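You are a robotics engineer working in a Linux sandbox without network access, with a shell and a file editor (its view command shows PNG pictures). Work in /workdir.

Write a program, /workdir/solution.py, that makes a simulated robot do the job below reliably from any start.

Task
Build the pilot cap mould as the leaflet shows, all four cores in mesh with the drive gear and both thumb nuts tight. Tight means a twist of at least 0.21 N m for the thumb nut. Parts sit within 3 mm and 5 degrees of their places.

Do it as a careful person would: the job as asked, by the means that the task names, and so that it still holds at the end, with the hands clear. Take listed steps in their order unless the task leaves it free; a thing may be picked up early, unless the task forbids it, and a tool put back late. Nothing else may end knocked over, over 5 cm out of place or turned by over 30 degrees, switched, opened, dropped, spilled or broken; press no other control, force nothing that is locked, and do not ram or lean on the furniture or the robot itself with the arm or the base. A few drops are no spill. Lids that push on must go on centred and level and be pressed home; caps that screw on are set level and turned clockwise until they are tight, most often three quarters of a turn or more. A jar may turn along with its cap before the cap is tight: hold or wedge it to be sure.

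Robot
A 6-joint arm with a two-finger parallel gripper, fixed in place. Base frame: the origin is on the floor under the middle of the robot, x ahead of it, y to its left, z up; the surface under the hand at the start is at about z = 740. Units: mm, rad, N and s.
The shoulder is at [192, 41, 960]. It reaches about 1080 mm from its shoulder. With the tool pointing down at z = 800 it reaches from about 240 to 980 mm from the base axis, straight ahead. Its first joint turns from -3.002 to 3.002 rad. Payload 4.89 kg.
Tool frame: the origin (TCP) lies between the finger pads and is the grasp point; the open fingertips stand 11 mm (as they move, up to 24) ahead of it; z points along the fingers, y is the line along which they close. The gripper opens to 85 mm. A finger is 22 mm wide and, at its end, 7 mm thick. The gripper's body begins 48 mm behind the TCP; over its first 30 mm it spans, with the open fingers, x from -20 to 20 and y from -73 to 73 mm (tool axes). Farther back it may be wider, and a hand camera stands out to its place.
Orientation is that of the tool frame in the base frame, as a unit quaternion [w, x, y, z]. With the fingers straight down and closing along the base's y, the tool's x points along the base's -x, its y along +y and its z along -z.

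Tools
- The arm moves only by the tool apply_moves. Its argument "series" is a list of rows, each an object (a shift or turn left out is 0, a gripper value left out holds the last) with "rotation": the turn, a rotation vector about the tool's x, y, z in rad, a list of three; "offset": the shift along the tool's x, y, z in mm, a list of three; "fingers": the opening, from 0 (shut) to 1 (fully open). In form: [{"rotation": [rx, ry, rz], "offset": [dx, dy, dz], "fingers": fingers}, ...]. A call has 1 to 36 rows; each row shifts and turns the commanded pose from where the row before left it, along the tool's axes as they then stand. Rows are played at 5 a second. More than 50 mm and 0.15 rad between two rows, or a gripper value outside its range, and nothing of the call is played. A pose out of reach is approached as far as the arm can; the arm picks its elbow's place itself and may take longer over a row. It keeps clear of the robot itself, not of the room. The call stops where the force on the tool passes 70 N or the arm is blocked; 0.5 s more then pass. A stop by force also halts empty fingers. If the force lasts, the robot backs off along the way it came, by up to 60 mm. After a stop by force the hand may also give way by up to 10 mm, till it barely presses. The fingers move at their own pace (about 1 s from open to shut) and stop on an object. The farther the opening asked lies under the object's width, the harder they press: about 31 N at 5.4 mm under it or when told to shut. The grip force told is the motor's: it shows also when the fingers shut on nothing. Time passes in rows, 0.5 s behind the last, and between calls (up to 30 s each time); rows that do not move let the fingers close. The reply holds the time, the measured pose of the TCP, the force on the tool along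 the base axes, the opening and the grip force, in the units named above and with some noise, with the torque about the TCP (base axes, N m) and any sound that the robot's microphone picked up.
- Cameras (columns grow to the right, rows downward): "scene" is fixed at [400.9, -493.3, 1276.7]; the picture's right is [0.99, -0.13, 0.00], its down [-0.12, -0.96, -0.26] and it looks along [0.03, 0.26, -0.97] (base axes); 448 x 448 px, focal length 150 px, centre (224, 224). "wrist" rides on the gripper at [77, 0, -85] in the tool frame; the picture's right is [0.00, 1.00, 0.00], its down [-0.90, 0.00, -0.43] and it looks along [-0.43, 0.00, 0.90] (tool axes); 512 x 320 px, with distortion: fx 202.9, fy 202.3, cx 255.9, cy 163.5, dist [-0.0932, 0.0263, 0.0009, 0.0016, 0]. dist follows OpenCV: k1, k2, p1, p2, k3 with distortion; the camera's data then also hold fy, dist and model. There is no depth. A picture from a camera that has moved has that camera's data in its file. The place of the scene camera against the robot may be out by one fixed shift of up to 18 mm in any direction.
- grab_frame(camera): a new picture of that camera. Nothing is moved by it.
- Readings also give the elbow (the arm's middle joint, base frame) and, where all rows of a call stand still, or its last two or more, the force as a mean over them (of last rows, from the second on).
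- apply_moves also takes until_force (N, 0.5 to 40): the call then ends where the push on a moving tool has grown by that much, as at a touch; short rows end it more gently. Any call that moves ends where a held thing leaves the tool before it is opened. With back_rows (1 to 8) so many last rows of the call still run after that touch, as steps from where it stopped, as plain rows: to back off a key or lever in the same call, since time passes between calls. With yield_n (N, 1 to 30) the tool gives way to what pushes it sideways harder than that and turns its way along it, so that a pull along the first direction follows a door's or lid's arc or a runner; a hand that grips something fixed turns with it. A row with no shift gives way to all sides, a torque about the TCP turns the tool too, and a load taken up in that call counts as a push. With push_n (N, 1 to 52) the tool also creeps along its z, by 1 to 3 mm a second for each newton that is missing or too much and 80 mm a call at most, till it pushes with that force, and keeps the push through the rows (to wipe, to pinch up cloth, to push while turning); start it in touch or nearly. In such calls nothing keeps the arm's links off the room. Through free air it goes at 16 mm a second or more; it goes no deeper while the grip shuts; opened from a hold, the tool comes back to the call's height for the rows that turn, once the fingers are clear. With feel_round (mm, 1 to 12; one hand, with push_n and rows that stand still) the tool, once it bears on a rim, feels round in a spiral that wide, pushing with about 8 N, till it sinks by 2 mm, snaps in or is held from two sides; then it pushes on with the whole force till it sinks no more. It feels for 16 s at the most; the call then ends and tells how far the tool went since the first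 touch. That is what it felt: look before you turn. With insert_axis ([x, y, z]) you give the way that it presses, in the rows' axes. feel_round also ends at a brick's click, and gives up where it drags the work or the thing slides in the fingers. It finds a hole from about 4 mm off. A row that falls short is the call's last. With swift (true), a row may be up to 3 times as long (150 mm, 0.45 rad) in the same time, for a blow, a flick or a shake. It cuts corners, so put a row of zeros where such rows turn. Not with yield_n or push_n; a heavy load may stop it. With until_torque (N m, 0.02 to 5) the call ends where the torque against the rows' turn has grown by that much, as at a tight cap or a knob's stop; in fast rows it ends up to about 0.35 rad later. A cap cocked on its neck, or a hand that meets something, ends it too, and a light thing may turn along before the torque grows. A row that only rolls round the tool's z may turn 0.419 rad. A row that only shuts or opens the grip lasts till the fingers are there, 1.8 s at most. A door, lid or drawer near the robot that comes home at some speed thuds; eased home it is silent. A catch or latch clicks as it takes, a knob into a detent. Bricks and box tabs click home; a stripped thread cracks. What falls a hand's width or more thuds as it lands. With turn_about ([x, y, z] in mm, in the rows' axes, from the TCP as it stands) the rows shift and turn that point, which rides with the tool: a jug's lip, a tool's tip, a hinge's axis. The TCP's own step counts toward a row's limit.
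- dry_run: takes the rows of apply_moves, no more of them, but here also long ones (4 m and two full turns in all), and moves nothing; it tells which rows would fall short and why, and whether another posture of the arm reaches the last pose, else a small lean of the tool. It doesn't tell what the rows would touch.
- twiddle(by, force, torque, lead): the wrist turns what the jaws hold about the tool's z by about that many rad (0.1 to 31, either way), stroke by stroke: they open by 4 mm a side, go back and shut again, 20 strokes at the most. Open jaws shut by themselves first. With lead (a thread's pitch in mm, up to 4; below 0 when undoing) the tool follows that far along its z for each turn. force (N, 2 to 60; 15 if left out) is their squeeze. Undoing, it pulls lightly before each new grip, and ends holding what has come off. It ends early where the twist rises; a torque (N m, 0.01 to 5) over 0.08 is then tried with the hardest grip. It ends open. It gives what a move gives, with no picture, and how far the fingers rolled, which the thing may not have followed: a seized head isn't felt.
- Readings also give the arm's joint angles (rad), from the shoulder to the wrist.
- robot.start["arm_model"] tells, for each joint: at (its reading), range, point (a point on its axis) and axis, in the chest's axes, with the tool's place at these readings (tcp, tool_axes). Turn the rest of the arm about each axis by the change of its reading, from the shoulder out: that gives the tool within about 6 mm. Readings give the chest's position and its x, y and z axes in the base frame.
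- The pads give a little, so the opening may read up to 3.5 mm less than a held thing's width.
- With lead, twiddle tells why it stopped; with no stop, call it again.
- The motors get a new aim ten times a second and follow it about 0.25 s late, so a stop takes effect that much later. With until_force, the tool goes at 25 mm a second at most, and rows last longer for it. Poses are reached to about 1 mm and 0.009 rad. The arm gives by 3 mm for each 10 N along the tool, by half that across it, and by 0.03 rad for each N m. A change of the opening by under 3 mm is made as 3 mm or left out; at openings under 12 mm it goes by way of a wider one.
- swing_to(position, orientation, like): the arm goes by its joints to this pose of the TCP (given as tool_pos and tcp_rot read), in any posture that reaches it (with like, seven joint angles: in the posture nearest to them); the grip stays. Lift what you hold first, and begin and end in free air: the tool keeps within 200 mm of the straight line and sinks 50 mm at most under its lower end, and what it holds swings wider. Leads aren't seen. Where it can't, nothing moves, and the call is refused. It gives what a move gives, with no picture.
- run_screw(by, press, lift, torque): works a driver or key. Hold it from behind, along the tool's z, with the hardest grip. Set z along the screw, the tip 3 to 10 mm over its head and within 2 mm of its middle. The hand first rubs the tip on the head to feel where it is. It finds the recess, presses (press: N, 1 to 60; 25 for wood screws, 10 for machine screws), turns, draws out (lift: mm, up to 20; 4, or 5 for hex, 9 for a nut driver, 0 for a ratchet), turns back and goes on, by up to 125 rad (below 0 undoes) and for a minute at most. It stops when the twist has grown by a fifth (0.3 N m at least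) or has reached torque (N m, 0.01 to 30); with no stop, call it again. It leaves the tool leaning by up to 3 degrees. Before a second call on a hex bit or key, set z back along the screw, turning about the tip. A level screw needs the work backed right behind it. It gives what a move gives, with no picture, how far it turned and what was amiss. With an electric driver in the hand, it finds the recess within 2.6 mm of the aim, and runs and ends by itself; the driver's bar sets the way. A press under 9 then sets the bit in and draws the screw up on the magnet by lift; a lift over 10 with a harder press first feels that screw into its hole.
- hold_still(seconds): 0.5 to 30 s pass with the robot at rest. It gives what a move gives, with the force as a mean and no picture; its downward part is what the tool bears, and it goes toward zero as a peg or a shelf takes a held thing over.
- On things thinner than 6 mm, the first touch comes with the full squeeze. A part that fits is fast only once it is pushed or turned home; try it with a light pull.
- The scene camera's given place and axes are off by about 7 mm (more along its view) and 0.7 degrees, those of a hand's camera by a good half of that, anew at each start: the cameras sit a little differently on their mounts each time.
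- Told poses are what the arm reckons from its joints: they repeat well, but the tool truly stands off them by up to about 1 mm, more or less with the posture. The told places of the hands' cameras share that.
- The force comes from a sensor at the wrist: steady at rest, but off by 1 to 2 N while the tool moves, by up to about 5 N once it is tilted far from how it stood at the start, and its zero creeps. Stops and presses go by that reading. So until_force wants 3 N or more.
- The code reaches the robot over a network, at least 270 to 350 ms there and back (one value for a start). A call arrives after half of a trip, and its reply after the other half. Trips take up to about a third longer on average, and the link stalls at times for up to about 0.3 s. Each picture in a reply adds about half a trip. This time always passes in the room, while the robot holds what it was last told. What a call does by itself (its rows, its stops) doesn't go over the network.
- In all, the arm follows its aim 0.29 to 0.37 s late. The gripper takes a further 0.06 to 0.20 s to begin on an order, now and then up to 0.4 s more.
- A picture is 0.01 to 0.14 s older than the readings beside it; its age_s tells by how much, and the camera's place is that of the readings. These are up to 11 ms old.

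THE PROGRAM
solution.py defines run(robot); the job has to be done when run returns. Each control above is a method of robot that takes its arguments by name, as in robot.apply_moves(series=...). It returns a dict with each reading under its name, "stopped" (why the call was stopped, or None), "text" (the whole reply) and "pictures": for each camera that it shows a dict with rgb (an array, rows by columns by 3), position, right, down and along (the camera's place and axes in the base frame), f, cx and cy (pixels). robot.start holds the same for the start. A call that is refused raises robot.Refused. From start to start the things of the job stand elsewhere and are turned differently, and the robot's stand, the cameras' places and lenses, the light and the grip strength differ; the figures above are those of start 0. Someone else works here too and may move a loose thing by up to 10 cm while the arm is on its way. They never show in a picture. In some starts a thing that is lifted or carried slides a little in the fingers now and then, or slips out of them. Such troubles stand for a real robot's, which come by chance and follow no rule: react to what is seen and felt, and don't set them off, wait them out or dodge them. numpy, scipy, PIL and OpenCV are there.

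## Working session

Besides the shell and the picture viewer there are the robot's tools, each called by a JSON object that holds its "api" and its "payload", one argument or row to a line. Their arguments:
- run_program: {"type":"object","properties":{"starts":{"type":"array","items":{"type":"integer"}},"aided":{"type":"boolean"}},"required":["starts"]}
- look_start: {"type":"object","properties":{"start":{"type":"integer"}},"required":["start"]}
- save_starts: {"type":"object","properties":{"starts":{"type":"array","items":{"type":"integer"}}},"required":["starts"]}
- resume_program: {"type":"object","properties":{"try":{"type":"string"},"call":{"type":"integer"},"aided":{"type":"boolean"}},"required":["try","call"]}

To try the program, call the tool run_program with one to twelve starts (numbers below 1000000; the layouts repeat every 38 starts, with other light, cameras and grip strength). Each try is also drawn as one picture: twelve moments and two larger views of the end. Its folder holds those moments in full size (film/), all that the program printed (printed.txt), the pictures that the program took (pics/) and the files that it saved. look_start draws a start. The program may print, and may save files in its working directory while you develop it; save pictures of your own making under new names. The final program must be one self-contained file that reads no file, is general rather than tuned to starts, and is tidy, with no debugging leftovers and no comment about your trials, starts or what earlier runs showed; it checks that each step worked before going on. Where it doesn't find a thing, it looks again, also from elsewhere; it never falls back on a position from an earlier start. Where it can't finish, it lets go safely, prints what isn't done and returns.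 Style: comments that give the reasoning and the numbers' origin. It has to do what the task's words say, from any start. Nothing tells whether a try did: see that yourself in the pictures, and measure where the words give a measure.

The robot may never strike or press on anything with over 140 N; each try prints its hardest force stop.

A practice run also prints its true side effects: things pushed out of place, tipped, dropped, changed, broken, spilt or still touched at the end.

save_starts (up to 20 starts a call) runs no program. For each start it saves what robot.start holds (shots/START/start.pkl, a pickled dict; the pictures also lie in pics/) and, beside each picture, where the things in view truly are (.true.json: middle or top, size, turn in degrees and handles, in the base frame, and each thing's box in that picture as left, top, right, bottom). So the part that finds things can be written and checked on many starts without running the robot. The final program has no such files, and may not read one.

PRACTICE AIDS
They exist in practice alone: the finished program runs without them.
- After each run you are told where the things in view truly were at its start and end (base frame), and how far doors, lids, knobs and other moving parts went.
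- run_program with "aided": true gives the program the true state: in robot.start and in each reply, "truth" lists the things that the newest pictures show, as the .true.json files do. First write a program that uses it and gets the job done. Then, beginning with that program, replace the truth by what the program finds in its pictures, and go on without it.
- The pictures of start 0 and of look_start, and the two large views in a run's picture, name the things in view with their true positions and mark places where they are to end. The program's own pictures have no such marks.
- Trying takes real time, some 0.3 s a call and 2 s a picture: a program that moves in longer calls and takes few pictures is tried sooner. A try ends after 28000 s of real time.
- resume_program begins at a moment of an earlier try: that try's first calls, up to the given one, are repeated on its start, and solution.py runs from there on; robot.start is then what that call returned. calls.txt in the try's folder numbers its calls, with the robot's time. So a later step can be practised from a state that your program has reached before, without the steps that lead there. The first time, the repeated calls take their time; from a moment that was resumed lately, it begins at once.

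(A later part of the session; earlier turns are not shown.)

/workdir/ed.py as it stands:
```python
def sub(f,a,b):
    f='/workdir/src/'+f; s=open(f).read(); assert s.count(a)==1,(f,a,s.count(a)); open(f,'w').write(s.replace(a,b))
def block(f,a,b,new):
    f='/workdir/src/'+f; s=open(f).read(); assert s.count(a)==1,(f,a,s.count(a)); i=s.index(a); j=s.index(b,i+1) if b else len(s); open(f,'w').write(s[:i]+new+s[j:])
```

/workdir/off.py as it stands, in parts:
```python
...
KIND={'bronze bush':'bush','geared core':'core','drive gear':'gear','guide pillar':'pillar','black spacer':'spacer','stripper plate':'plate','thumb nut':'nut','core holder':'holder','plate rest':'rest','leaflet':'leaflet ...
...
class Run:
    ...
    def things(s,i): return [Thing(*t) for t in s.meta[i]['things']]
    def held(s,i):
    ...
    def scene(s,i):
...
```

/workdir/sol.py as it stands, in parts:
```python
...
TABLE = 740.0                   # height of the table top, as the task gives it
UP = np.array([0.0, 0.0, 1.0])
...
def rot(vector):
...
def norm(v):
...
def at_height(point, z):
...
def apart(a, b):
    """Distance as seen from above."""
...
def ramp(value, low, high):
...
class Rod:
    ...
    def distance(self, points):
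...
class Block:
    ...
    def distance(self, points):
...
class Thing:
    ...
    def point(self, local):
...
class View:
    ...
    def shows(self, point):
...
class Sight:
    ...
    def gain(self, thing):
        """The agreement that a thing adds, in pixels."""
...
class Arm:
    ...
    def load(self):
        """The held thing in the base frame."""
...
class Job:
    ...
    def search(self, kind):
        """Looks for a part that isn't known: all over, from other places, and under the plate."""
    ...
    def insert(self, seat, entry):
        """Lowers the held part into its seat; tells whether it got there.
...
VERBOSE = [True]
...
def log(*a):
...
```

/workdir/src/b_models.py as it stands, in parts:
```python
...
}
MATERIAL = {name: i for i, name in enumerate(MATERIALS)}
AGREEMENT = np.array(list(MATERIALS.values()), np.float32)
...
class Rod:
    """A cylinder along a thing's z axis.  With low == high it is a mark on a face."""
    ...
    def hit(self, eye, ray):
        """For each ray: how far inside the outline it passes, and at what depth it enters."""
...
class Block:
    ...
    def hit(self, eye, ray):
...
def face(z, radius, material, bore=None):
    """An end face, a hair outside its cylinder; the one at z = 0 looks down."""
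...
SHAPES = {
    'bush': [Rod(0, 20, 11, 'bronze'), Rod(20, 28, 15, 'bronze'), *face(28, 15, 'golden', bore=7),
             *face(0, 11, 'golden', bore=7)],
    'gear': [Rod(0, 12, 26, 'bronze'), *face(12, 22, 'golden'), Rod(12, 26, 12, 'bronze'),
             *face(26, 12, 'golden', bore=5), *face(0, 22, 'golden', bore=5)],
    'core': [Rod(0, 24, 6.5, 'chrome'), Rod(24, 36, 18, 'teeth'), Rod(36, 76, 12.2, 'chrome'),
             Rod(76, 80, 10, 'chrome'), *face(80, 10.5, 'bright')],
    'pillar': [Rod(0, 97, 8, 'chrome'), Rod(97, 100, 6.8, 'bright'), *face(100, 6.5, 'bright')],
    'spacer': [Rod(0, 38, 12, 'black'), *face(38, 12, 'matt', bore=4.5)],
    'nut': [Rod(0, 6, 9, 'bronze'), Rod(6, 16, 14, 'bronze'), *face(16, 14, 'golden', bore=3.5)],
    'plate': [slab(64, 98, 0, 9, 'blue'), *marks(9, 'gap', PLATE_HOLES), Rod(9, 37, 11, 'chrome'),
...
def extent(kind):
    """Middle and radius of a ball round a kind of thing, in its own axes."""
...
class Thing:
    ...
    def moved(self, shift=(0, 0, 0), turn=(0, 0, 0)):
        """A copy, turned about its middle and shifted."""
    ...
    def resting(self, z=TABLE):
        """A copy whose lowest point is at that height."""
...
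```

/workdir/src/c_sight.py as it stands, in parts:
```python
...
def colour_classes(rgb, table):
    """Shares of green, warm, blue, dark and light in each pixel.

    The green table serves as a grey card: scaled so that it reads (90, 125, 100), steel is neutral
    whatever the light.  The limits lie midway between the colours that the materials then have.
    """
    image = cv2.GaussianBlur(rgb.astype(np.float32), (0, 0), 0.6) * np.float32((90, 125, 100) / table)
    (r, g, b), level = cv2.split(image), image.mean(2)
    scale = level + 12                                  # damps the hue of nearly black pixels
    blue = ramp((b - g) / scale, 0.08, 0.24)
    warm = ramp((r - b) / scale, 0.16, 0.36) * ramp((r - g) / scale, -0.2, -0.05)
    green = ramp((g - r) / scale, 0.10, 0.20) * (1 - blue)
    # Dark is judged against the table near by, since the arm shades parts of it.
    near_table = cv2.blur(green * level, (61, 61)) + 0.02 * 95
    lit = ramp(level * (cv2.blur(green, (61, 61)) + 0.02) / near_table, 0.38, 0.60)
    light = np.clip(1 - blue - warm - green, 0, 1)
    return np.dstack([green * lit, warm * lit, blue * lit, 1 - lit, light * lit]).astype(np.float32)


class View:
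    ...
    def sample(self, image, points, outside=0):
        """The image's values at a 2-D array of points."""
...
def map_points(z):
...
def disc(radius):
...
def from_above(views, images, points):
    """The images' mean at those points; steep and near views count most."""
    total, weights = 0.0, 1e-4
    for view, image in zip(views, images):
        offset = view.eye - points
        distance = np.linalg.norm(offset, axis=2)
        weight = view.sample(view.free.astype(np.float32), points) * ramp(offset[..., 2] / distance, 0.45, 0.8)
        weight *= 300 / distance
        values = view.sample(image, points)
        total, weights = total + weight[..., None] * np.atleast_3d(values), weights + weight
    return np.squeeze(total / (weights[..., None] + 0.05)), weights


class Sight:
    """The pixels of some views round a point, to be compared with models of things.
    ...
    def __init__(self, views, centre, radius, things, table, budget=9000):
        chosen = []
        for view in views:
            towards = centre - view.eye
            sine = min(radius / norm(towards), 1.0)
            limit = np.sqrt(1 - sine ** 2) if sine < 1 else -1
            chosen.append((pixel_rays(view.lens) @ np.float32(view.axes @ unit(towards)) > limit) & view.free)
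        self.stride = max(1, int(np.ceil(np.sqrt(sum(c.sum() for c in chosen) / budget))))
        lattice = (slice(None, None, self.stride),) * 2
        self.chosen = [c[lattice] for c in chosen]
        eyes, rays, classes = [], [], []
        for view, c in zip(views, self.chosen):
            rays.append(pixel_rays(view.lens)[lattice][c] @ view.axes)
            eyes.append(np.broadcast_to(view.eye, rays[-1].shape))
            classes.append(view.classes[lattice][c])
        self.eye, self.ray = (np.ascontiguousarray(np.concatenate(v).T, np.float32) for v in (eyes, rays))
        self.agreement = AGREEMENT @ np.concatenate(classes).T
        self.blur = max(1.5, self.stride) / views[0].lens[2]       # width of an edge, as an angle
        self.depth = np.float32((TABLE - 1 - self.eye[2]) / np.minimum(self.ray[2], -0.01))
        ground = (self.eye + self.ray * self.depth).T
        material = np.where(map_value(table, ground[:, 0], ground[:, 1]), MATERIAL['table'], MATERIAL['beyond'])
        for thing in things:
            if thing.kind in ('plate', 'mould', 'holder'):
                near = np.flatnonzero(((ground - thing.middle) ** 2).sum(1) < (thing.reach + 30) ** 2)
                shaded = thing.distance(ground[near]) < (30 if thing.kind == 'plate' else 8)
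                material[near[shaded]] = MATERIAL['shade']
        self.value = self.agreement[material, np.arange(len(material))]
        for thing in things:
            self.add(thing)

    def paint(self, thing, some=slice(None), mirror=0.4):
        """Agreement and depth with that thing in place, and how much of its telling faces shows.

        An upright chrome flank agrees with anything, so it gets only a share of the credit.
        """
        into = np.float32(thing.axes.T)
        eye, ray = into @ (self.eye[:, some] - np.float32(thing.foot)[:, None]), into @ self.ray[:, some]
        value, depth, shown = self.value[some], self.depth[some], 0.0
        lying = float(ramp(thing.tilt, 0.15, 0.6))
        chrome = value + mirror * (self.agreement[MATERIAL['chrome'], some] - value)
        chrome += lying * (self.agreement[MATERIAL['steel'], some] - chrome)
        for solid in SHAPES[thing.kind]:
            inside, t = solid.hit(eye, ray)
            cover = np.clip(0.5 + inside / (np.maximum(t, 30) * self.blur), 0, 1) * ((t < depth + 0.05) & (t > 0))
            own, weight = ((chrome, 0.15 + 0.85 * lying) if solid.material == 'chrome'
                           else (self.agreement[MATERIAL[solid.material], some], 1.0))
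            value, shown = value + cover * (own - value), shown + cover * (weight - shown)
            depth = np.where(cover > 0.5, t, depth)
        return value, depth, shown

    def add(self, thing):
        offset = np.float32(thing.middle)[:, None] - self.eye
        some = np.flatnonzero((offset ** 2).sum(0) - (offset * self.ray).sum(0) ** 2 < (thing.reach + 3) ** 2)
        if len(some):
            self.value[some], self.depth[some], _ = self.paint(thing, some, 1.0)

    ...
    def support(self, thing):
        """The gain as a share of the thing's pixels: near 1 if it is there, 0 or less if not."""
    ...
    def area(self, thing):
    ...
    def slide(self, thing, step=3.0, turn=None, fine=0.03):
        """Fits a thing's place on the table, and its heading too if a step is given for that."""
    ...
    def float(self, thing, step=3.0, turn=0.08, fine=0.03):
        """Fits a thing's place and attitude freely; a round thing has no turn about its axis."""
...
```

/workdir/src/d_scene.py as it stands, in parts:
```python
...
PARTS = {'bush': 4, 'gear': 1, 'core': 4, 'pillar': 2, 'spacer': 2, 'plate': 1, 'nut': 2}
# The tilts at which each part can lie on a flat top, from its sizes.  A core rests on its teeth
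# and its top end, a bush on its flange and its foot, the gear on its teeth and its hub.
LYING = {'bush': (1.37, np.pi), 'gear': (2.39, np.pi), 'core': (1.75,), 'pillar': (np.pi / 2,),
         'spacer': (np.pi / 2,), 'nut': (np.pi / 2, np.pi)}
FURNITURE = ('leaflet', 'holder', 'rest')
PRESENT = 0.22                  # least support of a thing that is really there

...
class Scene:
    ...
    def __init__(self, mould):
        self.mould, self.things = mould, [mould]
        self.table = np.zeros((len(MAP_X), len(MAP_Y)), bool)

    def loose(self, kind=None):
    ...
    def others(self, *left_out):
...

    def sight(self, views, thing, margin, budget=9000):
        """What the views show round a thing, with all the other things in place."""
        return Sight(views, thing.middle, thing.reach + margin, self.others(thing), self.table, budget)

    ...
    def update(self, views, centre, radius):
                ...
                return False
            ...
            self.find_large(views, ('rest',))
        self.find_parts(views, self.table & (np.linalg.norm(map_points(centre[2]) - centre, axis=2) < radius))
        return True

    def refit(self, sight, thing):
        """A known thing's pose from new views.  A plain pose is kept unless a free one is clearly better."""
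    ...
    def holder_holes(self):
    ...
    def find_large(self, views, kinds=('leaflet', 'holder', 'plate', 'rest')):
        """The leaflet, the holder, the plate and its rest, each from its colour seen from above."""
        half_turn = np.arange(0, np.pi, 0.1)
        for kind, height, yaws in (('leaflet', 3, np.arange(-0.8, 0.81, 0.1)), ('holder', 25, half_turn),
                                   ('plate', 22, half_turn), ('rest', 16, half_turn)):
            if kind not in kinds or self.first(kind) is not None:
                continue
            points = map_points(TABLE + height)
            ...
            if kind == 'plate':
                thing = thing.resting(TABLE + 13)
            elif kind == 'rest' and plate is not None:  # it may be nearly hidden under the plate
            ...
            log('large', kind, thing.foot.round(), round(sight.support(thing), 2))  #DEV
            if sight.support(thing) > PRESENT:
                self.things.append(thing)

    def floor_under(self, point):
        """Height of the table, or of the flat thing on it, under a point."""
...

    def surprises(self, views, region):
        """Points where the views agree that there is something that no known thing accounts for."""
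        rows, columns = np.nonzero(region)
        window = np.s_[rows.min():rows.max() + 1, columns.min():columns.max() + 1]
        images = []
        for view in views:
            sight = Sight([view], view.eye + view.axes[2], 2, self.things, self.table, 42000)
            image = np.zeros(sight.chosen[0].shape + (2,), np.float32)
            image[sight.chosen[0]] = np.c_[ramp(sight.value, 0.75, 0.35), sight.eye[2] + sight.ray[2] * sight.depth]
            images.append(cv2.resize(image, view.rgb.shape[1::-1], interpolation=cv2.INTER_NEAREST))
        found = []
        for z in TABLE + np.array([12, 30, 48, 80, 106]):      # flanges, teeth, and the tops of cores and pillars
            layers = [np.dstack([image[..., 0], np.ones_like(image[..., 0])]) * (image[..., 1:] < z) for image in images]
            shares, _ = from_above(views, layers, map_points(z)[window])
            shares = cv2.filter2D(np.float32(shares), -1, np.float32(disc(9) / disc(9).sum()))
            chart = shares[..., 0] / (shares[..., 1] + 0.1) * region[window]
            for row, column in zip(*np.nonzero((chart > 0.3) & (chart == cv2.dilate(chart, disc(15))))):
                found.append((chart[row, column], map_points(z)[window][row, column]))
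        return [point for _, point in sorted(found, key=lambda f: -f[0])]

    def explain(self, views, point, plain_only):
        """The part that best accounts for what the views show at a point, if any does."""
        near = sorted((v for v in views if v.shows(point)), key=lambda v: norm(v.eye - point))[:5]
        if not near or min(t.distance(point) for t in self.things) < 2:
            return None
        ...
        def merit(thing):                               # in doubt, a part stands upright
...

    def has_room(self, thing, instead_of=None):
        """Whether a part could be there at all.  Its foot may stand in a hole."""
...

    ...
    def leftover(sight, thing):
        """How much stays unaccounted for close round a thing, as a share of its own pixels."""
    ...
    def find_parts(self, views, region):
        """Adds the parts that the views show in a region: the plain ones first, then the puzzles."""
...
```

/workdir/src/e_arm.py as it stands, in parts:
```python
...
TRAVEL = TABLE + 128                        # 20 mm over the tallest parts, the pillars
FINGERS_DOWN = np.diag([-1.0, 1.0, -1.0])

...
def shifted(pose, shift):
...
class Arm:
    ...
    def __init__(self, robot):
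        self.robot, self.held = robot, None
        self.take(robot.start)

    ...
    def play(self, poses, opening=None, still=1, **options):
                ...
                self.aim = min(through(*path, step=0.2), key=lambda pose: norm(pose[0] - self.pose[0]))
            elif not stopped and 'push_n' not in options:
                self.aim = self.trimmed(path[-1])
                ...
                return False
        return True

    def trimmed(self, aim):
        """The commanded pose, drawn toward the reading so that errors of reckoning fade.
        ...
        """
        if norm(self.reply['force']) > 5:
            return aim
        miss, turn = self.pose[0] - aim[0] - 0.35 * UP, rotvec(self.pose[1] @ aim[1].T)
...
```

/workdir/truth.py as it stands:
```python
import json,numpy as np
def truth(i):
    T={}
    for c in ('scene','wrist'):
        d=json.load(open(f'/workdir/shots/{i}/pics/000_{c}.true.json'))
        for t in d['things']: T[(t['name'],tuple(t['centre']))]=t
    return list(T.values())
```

```bash
cd /workdir && python3 - <<'E'
from truth import truth
import collections
C=collections.defaultdict(list)
for i in range(38):
    for t in truth(i):
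        if t['tilt']>3: C[t['name']].append((i,round(t['tilt'])))
for k,v in C.items(): print(k,v)
import pickle,glob
for f in sorted(glob.glob('runs/014*/meta.pkl')):
    M=pickle.load(open(f,'rb'))['meta']; S={}
    for i,m in enumerate(M):
        for t in m['truth'] or []:
            if t['tilt']>60 and t['centre'][2]<775: S.setdefault((t['name'],round(t['tilt']),tuple(round(c/5)*5 for c in t['centre'])),[]).append(i)
    print(f,[(k[0][-6:],k[1],k[2],v[0],v[-1]) for k,v in S.items()])
E
```

```text
stripper plate [(0, 8), (2, 8), (3, 9), (4, 8), (5, 7), (6, 6), (7, 6), (8, 8), (9, 7), (11, 8), (13, 7), (14, 11), (15, 8), (16, 9), (18, 8), (20, 7), (24, 12), (26, 9), (28, 11), (29, 10), (30, 9), (32, 8), (33, 9), (35, 8), (37, 9)]
geared core [(2, 8), (9, 100), (10, 6), (14, 101), (15, 100), (17, 101), (21, 7), (21, 101), (27, 100), (28, 8), (29, 101), (29, 100), (31, 101), (31, 49)]
thumb nut [(13, 7)]
runs/014_start13/meta.pkl []
runs/014_start14/meta.pkl [('d core', 101, (900, -155, 760), 0, 86)]
runs/014_start17/meta.pkl [('d core', 101, (780, -340, 760), 0, 46), ('d core', 101, (775, -330, 760), 47, 78), ('d core', 101, (535, -70, 760), 80, 91)]
runs/014_start19/meta.pkl []
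runs/014_start2/meta.pkl [('e bush', 77, (440, -15, 755), 41, 136)]
runs/014_start21/meta.pkl [('d core', 101, (410, -310, 760), 0, 63), ('d core', 101, (410, -295, 760), 64, 109)]
runs/014_start27/meta.pkl [('d core', 100, (740, -200, 760), 0, 100), ('e bush', 180, (660, -120, 755), 29, 54), ('e bush', 180, (755, -285, 755), 36, 86), ('e bush', 180, (665, -120, 755), 55, 100), ('e bush', 179, (755, -285, 755), 63, 66), ('e bush', 180, (760, -285, 755), 87, 97), ('e bush', 180, (760, -280, 755), 98, 100)]
runs/014_start29/meta.pkl [('d core', 101, (720, -220, 760), 0, 77), ('d core', 100, (555, -180, 760), 0, 105), ('d core', 101, (720, -225, 760), 78, 78), ('d core', 101, (765, -245, 760), 79, 85), ('d core', 100, (765, -245, 760), 86, 86), ('d core', 100, (345, -360, 760), 88, 111), ('d core', 100, (345, -355, 760), 107, 110)]
runs/014_start31/meta.pkl [('d core', 101, (730, -325, 760), 0, 113), ('d core', 101, (420, -495, 760), 74, 101), ('d core', 100, (730, -330, 760), 114, 114), ('d core', 100, (345, -355, 760), 116, 119), ('d core', 100, (345, -360, 760), 120, 120)]
runs/014_start37/meta.pkl []
runs/014_start9/meta.pkl [('d core', 100, (710, -65, 760), 0, 92), ('d core', 100, (715, -65, 760), 93, 93), ('d core', 100, (580, -20, 760), 95, 99)]
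```

```bash
cd /workdir && cp -r src src_014 && cat > /tmp/e1.py <<'E'
import sys; sys.path.insert(0,'/workdir')
from ed import *
# ---- memory
sub('c_sight.py',"""    return np.dstack([green * lit, warm * lit, blue * lit, 1 - lit, light * lit]).astype(np.float32)
""","""    return np.dstack([green * lit, warm * lit, blue * lit, 1 - lit, light * lit]).astype(np.float16)
""")
sub('c_sight.py',"""        values = view.sample(image, points)
""","""        values = view.sample(np.float32(image), points)
""")
sub('c_sight.py',"AGREEMENT @ np.concatenate(classes).T","AGREEMENT @ np.float32(np.concatenate(classes).T)")
block('d_scene.py',"    def surprises(self","    def explain(self",'''    def surprises(self, views, region):
        """Points where the views agree that there is something that no known thing accounts for."""
        if not region.any():
            return []
        rows, columns = np.nonzero(region)
        window = np.s_[rows.min():rows.max() + 1, columns.min():columns.max() + 1]
        images = []                                     # per pixel: its oddness, and the height of what is known there
        for view in views:
            sight = Sight([view], view.eye + view.axes[2], 2, self.things, self.table, 42000)
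            images.append(np.zeros(sight.chosen[0].shape + (2,), np.float32))
            images[-1][sight.chosen[0]] = np.c_[ramp(sight.value, 0.75, 0.35), sight.eye[2] + sight.ray[2] * sight.depth]
        found = []
        for z in TABLE + np.array([12, 30, 48, 80, 106]):      # flanges, teeth, and the tops of cores and pillars
            layers = (cv2.resize(np.dstack([image[..., 0], np.ones_like(image[..., 0])]) * (image[..., 1:] < z),
                                 views[0].rgb.shape[1::-1], interpolation=cv2.INTER_NEAREST) for image in images)
            points = map_points(z)[window]
            shares, _ = from_above(views, layers, points)
            shares = cv2.filter2D(np.float32(shares), -1, np.float32(disc(9) / disc(9).sum()))
            chart = shares[..., 0] / (shares[..., 1] + 0.1) * region[window]
            peaks = (chart > 0.3) & (chart == cv2.dilate(chart, disc(15)))
            found += zip(chart[peaks], points[peaks])
        return [point for _, point in sorted(found, key=lambda f: -f[0])]

''')
# ---- materials by attitude
sub('b_models.py',"""MATERIAL = {name""","""# What a surface looks like when its part lies on its side: end faces then mirror the table.
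SIDEWAYS = {'chrome': 'steel', 'bright': 'steel', 'golden': 'bronze', 'matt': 'black', 'black': 'matt'}
MATERIAL = {name""")
block('c_sight.py',"        lying = float(ramp(thing.tilt","    def add(self",'''        lying = float(ramp(np.sin(thing.tilt), 0.15, 0.56))
        looks = {}
        for material in {solid.material for solid in SHAPES[thing.kind]}:
            own = self.agreement[MATERIAL[material], some]
            if material == 'chrome':
                own = value + mirror * (own - value)
            if lying:
                own = own + lying * (self.agreement[MATERIAL[SIDEWAYS.get(material, material)], some] - own)
            looks[material] = own, 0.15 + 0.85 * lying if material == 'chrome' else 1.0
        for solid in SHAPES[thing.kind]:
            inside, t = solid.hit(eye, ray)
            cover = np.clip(0.5 + inside / (np.maximum(t, 30) * self.blur), 0, 1) * ((t < depth + 0.05) & (t > 0))
            own, weight = looks[solid.material]
            value, shown = value + cover * (own - value), shown + cover * (weight - shown)
            depth = np.where(cover > 0.5, t, depth)
        return value, depth, shown

''')
sub('b_models.py',"""             Rod(76, 80, 10, 'chrome'), *face(80, 10.5, 'bright')],""","""             Rod(76, 80, 10, 'chrome'), *face(80, 10.5, 'bright'), *face(0, 6, 'bright')],""")
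sub('b_models.py',"""*face(38, 12, 'matt', bore=4.5)],""","""*face(38, 12, 'matt', bore=4.5)],""")
sub('b_models.py',"""*face(16, 14, 'golden', bore=3.5)],""","""*face(16, 14, 'golden', bore=3.5),
            *face(0, 9, 'golden', bore=3.5)],""")
E
python3 /tmp/e1.py && cat > tr1.py <<'E'
# merit table of rival poses at every inspection of a run
from off import *
import re
sol.VERBOSE[0]=False
LY={'bush':(0,1.37,np.pi),'gear':(0,np.pi/2,2.39,np.pi),'nut':(0,0.88,np.pi/2,np.pi),'core':(0,1.75,np.pi),'pillar':(0,np.pi/2),'spacer':(0,np.pi/2)}
def looks(run):
    out=[];cur=None
    for l in open(f'/workdir/runs/{run}/log.txt'):
        if l.startswith(('inspect','DROPPED')):
            cur=(l.split()[1],np.array([float(x) for x in re.search(r'\[(.*?)\]',l).group(1).split()]),[],l.split()[0]); out.append(cur)
        elif l.startswith('   pic') and cur is not None: cur[2].append(int(l.split()[1]))
        elif not l.startswith(('   at','   route','   no route','   NOTE')) and cur is not None and cur[2]: cur=None
    return [o for o in out if 0<len(o[2])<=3]
def table(R,pics,t):
    V=[R.view(i) for i in pics]; sc=R.scene(pics[0]); c=np.array(t['centre']); k=KIND[t['name']]
    sc.things=[x for x in sc.things if x.fixed or norm(x.middle-c)>14]
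    kinds=('bush','gear','nut') if k in('bush','gear','nut') else ('core','pillar','spacer')
    s=Sight(V,c,extent(k)[1]+30,sc.things,sc.table,9000); res=[]
    for kind in kinds:
        for tilt in LY[kind]:
            G=[Thing(kind,np.zeros(3),rot(y*UP)@rot((0,tilt,0))) for y in (np.arange(12)*np.pi/6 if 0<tilt<3 else [0])]
            G=[g.moved(at_height(c-g.middle,0)).resting(TABLE) for g in G]
            if tilt==0 and kind in('core','pillar'): G+=[Thing(kind,h) for h in sc.holder_holes() if apart(h,c)<20]
            f=s.slide(max(G,key=s.merit),3,0.2 if 0<tilt<3 else None,0.1); res.append((s.merit(f),kind,tilt,s.area(f),s.support(f)))
    res.sort(reverse=True); return res
if __name__=='__main__':
  for run in sys.argv[1:]:
    R=Run(run); seen=set()
    for kind,p,pics,why in looks(run):
        if kind=='plate': continue
        T=[t for t in R.truth(pics[-1],kind) if apart(t['centre'],p)<(20 if why=='inspect' else 150)]
        for t in T:
            key=(kind,tuple(np.round(np.array(t['centre'])/8)))
            if key in seen: continue
            seen.add(key); res=table(R,pics,t)
            own=[r for r in res if r[1]==kind and abs(np.degrees(r[2])-t['tilt'])<12]
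            if not own: print(run,pics,kind,t['tilt'],'no hypothesis'); continue
            o=own[0]; r=[x for x in res if x is not o][0]
            print(run,pics[0],kind,round(t['tilt']),'m/a %.2f sup %.2f'%(o[0]/o[3],o[4]),'rival',r[1],round(np.degrees(r[2])),'margin %.2f'%((o[0]-r[0])/o[3]),flush=True)
E
(python3 tr1.py 014_start{2,27,13,9,14,17} > /tmp/a.txt & sleep 1; python3 tr1.py 014_start{19,21,29,31,37} > /tmp/b.txt; wait); cat /tmp/a.txt /tmp/b.txt > /tmp/c.txt; python3 - <<'E'
import collections
D=collections.defaultdict(list)
for l in open('/tmp/c.txt'):
    w=l.split()
    if 'margin' in l: D[(w[2],int(w[3])//10*10)].append((float(w[-1]),w[9]+w[10],w[5],w[0][9:]+':'+w[1]))
    else: print(l.strip())
for k,v in sorted(D.items()): v.sort(); print(k,len(v),'med',v[len(v)//2][0],v[:4])
E
```

```text
014_start31 [84, 85, 86] core 49 no hypothesis
('bush', 0) 56 med 0.26 [(0.07, 'bush78', '0.71', '9:42'), (0.15, 'bush78', '0.76', '9:52'), (0.16, 'bush78', '0.71', '2:41'), (0.2, 'bush78', '0.82', '17:43')]
('bush', 70) 1 med 0.13 [(0.13, 'nut50', '0.66', '2:41')]
('bush', 180) 4 med 0.12 [(0.1, 'nut50', '0.66', '27:36'), (0.12, 'nut50', '0.70', '27:75'), (0.12, 'nut50', '0.71', '27:87'), (0.14, 'bush78', '0.71', '27:29')]
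('core', 0) 39 med 0.43 [(0.19, 'pillar0', '0.41', '21:78'), (0.21, 'pillar0', '0.35', '17:80'), (0.28, 'pillar0', '0.51', '13:61'), (0.34, 'pillar0', '0.46', '21:85')]
('core', 100) 13 med 0.25 [(0.18, 'spacer90', '0.34', '21:105'), (0.21, 'spacer90', '0.53', '31:74'), (0.22, 'spacer90', '0.51', '29:101'), (0.22, 'spacer90', '0.57', '29:79')]
('gear', 0) 9 med 0.25 [(0.21, 'gear180', '0.82', '13:55'), (0.21, 'gear180', '0.82', '29:54'), (0.24, 'gear180', '0.82', '17:54'), (0.24, 'gear180', '0.84', '31:49')]
('nut', 0) 18 med 0.16 [(0.14, 'nut50', '0.87', '17:148'), (0.14, 'nut50', '0.89', '31:176'), (0.15, 'nut50', '0.85', '19:132'), (0.15, 'nut50', '0.86', '31:181')]
('pillar', 0) 20 med 0.59 [(0.42, 'pillar90', '0.43', '37:107'), (0.47, 'pillar90', '0.59', '21:118'), (0.48, 'pillar90', '0.48', '17:108'), (0.48, 'pillar90', '0.48', '9:108')]
('spacer', 0) 20 med 0.3 [(0.17, 'pillar0', '0.40', '21:136'), (0.23, 'pillar0', '0.43', '29:145'), (0.26, 'spacer90', '0.48', '13:109'), (0.27, 'spacer90', '0.51', '19:101')]
```

```bash
cd /workdir && cat > /tmp/e2.py <<'E'
import sys; sys.path.insert(0,'/workdir')
from ed import *
block('d_scene.py',"# The tilts at which each part","FURNITURE = ",'''# The tilts at which each part can lie on a flat top, from its sizes.  A core rests on its teeth
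# and its top end, a bush on its flange and its foot, the gear on its rim or on teeth and hub.
LYING = {'bush': (1.37, np.pi), 'gear': (np.pi / 2, 2.39, np.pi), 'core': (1.75, np.pi), 'pillar': (np.pi / 2,),
         'spacer': (np.pi / 2,), 'nut': (np.pi / 2, np.pi)}
LOOK_ALIKES = {kind: group for group in (('bush', 'gear', 'nut'), ('core', 'pillar', 'spacer')) for kind in group}
''')
sub('d_scene.py',"""        self.mould, self.things = mould, [mould]
""","""        self.mould, self.things = mould, [mould]
        self.refuted = []                               # parts that the fingers didn't find as they were seen
""")
sub('d_scene.py',"""    def sight(self, views, thing, margin""","""    def lacking(self, kind, instead_of=None):
        \"\"\"How many parts of a kind are unaccounted for; below 0, something is taken for one.\"\"\"
        return PARTS[kind] - sum(t.kind == kind for t in self.others(instead_of))

    def sight(self, views, thing, margin""")
sub('d_scene.py',"""        self.find_parts(views, self.table & (np.linalg.norm(map_points(centre[2]) - centre, axis=2) < radius))
        return True
""","""        known = list(self.things)
        self.find_parts(views, self.table & (np.linalg.norm(map_points(centre[2]) - centre, axis=2) < radius))
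        for thing in self.loose():
            if thing.kind != 'plate' and (thing not in known or apart(thing.middle, centre) < 15):
                self.reconsider(views, thing)
        return True
""")
block('d_scene.py',"    def explain(self","    def has_room(",'''    def poses(self, sight, point, kinds, lying):
        """Parts of those kinds fitted to what shows at a point: upright, and in each way they can lie."""
        floor = self.floor_under(point)
        upright = [Thing(kind, at_height(point, floor)) for kind in kinds if kind != 'pillar' or lying]
        upright += [Thing(kind, hole) for hole in self.holder_holes() if apart(hole, point) < 25
                    for kind in kinds if kind in ('pillar', 'core')]
        fits = [sight.slide(thing, 6, fine=0.1) for thing in upright]
        for kind in kinds if lying else ():
            for tilt in LYING[kind] + ((0.45, 0.9) if kind in ('core', 'pillar') else ()):   # these may lean on something
                guesses = [Thing(kind, np.zeros(3), rot(yaw * UP) @ rot((0, tilt, 0)))
                           for yaw in (np.arange(12) * np.pi / 6 if tilt < 3 else [0])]
                guesses = [t.moved(at_height(point - t.middle + shift * t.axis, 0)).resting(floor)
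                           for t in guesses for shift in ((-25, 0, 25) if t.reach > 35 and tilt < 3 else (0,))]
                for guess in sorted(guesses, key=sight.merit)[-2 if guesses[0].reach > 35 else -1:]:
                    fits.append(sight.slide(guess, 6, 0.2 if tilt < 3 else None, 0.1))
        return fits

    def credit(self, sight, thing, instead_of=None, upright=0.08):
        """A part's merit in the views, less what speaks against it beforehand.

        The doubts are shares of its pixels.  Close up, the true pose leads the next by 0.1 to 0.4.
        """
        if not self.has_room(thing, instead_of):
            return -np.inf
        refuted = sum(t.kind == thing.kind and t.axis @ thing.axis > 0.9 and norm(t.middle - thing.middle) < 12
                      for t in self.refuted)
        doubt = upright * (thing.tilt > 0.01) + 0.08 * (self.lacking(thing.kind, instead_of) <= 0) + 0.1 * refuted
        return sight.merit(thing) - doubt * sight.area(thing)

    def explain(self, views, point, plain_only):
        """The part that best accounts for what the views show at a point, if any does."""
        near = sorted((v for v in views if v.shows(point)), key=lambda v: norm(v.eye - point))[:5]
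        if not near or min(t.distance(point) for t in self.things) < 2:
            return None
        if np.mean(Sight(near, point, 7, self.things, self.table).value < 0.55) < 0.25:
            return None                                 # a part found meanwhile accounts for it
        middle = at_height(point, (self.floor_under(point) + point[2]) / 2 + 15)
        sight = Sight(near, middle, 85, self.things, self.table, 7000)
        best = max(self.poses(sight, point, LYING, not plain_only), key=lambda t: self.credit(sight, t))
        if 0.1 < best.tilt < 1:
            best = max((best, sight.float(best, 4, 0.15, 0.1)), key=lambda t: self.credit(sight, t))
        surplus = self.lacking(best.kind) <= 0
        log('plain' if plain_only else 'explain', point.round(), best.kind, best.foot.round(), round(best.tilt, 2), 'sup', round(sight.support(best), 2), round(sight.merit(best) / (sight.gain(best) + 1e-6), 2), round(sight.area(best)), round(self.leftover(sight, best), 2), 'surplus' * surplus)  #DEV
        if not self.has_room(best) or sight.support(best) < (0.45 if surplus else 0.3 if plain_only else PRESENT):
            return None
        crowded = best.kind in ('core', 'spacer') and self.leftover(sight, best) > 0.3
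        return None if plain_only and (surplus or crowded or sight.merit(best) < 0.6 * sight.gain(best)) else best

    def reconsider(self, views, thing):
        """Lets a part's look-alikes, in all their poses, compete with it."""
        sight = self.sight(views, thing, 35)
        rivals = [t for t in self.poses(sight, thing.middle, LOOK_ALIKES[thing.kind], True)
                  if t.kind != thing.kind or t.axis @ thing.axis < 0.8]
        best = max([thing] + rivals, key=lambda t: self.credit(sight, t, thing, 0.02))
        log('   reconsider', thing.kind, round(thing.tilt, 2), thing.middle.round(), [(t.kind, round(t.tilt, 2), round(self.credit(sight, t, thing, 0.02) / (sight.area(thing) + 1), 2)) for t in sorted([thing] + rivals, key=lambda t: -self.credit(sight, t, thing, 0.02))[:2]], 'CHANGED' * (best is not thing))  #DEV
        if best is not thing and sight.support(best) > PRESENT:
            thing.kind, thing.foot, thing.axes = best.kind, best.foot, best.axes
            fitted = self.refit(self.sight(views, thing, 15, 12000), thing)
            thing.foot, thing.axes = fitted.foot, fitted.axes

''')
block('d_scene.py',"        half_turn = np.arange(0, np.pi, 0.1)","            if kind not in kinds",'''        half_turn = np.arange(0, np.pi, 0.1)
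        for kind, height, yaws in (('leaflet', 3, np.arange(-0.8, 0.81, 0.1)), ('holder', 25, half_turn),
                                   ('plate', 22, half_turn), ('plate', 95, half_turn),     # it may have fallen on the mould
                                   ('rest', 16, half_turn)):
''')
sub('d_scene.py',"thing = thing.resting(TABLE + 13)","thing = thing.resting(TABLE + height - 9)")
sub('d_scene.py',"""            if sight.support(thing) > PRESENT:
                self.things.append(thing)

    def floor""","""            if sight.support(thing) > (0.45 if kind == 'plate' else PRESENT):
                self.things.append(thing)

    def floor""")

# ---- arm
sub('e_arm.py',"""        self.robot, self.held = robot, None
""","""        self.robot = robot
        self.held, self.width = None, 0.0               # the part in the fingers, in tool axes, and its width there
""")
block('e_arm.py',"            elif not stopped and 'push_n'","        return True\n\n    def trimmed",'''            elif 'push_n' in options:                   # the commanded pose lies lower by what the arm gives
                self.aim = shifted(self.pose, -GIVE * options['push_n'] * UP * (not stopped))
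            elif not stopped:
                self.aim = self.trimmed(path[-1])
            if self.held is not None and (self.opening < self.width - 7 or 'left the tool' in (stopped or '')):
                raise Dropped
            if stopped or norm(self.pose[0] - path[-1][0]) > 6 and 'push_n' not in options:
                return False
''')
sub('e_arm.py',"""        if norm(self.reply['force']) > 5:
""","""        if norm(self.reply['force']) > (8 if self.held is not None and self.held.kind == 'plate' else 5):   # it weighs 6 N
""")
sub('e_arm.py',"""FINGERS_DOWN = np.diag""","""GIVE = 0.3                                  # mm a newton along the tool, as the task gives it
FINGERS_DOWN = np.diag""")
E
python3 /tmp/e2.py && grep -h "^large plate" runs/014*/log.txt | awk '{print $NF}' | sort | tr '\n' ' '; grep -h "^seated" runs/014*/log.txt | awk '{a[$2]=a[$2]" "$5} END{for(k in a)print k,substr(a[k],1,170)}'; grep -h -B1 -A12 "nut touches" runs/014*/log.txt | grep "nut touches\|twiddle" | sed 's/chest axes[^]]*\][^]]*\][^]]*\]\]//' | awk '/nut touches/{printf "\n%s",$0} /twiddle/{printf " %s",$2}'; grep -h -A3 "push_n\|pushed" runs/014_start9/log.txt | head -12 | cut -c1-200
```

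```text
0.86 0.87 0.87 0.88 0.88 0.88 0.88 0.88 0.88 0.88 0.88 0.88 0.88 0.88 0.88 0.88 0.89 0.89 0.89 0.89 0.89 0.89 0.89 0.89 0.89 0.89 0.89 0.89 0.9 core  0.04 0.33 0.2 0.51 0.3 0.27 0.64 0.28 0.34 0.31 0.63 0.29 0.36 0.3 0.62 0.27 0.29 0.26 0.67 0.29 0.28 0.26 0.65 0.3 0.3 0.26 0.65 0.29 0.31 0.24 0.67 0.3 0.3 0.29 0.68 0
spacer  -0.03 -0.01 -0.02 0.01 0.04 0.01 -0.11 0.02 -0.07 -0.01 -0.01 -0.01 0.07 0.04 -0.06 -0.1 0.06 -0.01
pillar  0.86 0.23 0.77 0.27 0.79 0.34 0.76 0.22 0.85 0.53 0.74 0.41 0.81 0.53 0.84 0.45 0.82 0.4
nut  0.66 0.65 0.67 0.66 0.67 0.66 0.68 0.64 0.7 0.67 0.68 0.7 0.66 0.64 0.67 0.67
plate  0.79 0.78 0.79 0.83 0.78 0.8 0.79 0.79
gear  0.51 0.48 0.5 0.49 0.5 0.5 0.5 0.49 0.48
bush  0.53 0.54 0.56 0.55 0.53 0.52 0.55 0.51 0.55 0.51 0.57 0.55 0.55 0.56 0.57 0.56 0.55 0.5 0.56 0.56 0.54 0.57 0.54 0.55 0.52 0.52 0.56 0.53 0.55 0.53 0.56 0.51 0.54 0.53 

   nut touches [0.1 0.4 7.4] 16.005 32.01 38.065999999999995
   nut touches [ 0.6 -0.3  7.5] 16.005 32.01 38.065999999999995
   nut touches [0.2 0.6 7.5] 16.005 32.01 41.242999999999995 41.26
   nut touches [1.2 0.1 7.4] 16.005 32.01 37.665
   nut touches [-0.2 -0.1  7.6] 16.005 32.01 38.083999999999996
   nut touches [ 0.7 -0.8  7.1] 16.005 32.01 38.083999999999996
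   nut touches [ 0.2 -0.   7.6] 16.005 32.01 37.629999999999995
   nut touches [ 0.9 -0.3  7.3] 16.005 32.01 38.065999999999995
   nut touches [-0.4 -0.3  7.5] 16.005 32.01 37.577999999999996
   nut touches [-1.   0.6  7.4] 16.005 32.01 38.013999999999996
   nut touches [0.2 0.7 7.6] 16.005 32.01 37.943999999999996
   nut touches [0.7 0.1 7.5] 16.005 32.01 37.665
   nut touches [ 0.7 -0.1  7.6] 16.005 32.01 38.065999999999995
   nut touches [ 0.9 -0.5  6.8] 16.005 32.01 38.065999999999995
   nut touches [ 0.7 -0.1  7.3] 16.005 32.01 38.101
   nut touches [ 0.3 -0.1  7.1] 16.005 32.01 38.013999999999996   pushed 18.7 [1.7 1. ] [-1.  -0.1 -5.8]
   at 228.2 [696.6, -328.0, 813.5] -69.8 F [1.1, -1.6, 3.6] Tz 0.0 w 29.2 44.0 
   at 229.5 [694.9, -326.1, 813.5] -69.8 F [0.6, -1.6, 3.1] Tz -0.01 w 29.2 44.6 
   at 231.3 [694.8, -325.9, 813.6] -69.8 F [0.7, -0.9, 0.9] Tz 0.01 w 29.2 44.7 stopped in row 5: the force on the tool changed by as much as was asked; the commanded pose now lies on the row's line, 
--
   pushed 18.7 [4.3 0. ] [-0.1 -0.7 -6. ]
   at 235.6 [694.7, -325.8, 813.5] -69.8 F [0.8, -1.6, 2.5] Tz 0.01 w 29.2 45.3 
   at 236.8 [696.7, -329.1, 813.2] -69.8 F [-0.1, 0.9, 1.5] Tz 0.02 w 29.2 44.9 
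   at 239.0 [696.7, -329.8, 813.0] -69.8 F [0.6, 0.0, 0.5] Tz 0.02 w 29.2 45.0 stopped in row 7: the force on the tool changed by as much as was asked; the commanded pose now lies on the row's line, a
--
   pushed 18.2 [0.  0.5] [-0.3  0.2 -5.9]
   at 243.3 [696.8, -329.0, 813.0] -69.8 F [-0.2, -0.6, 0.9] Tz 0.0 w 29.2 44.9 
```

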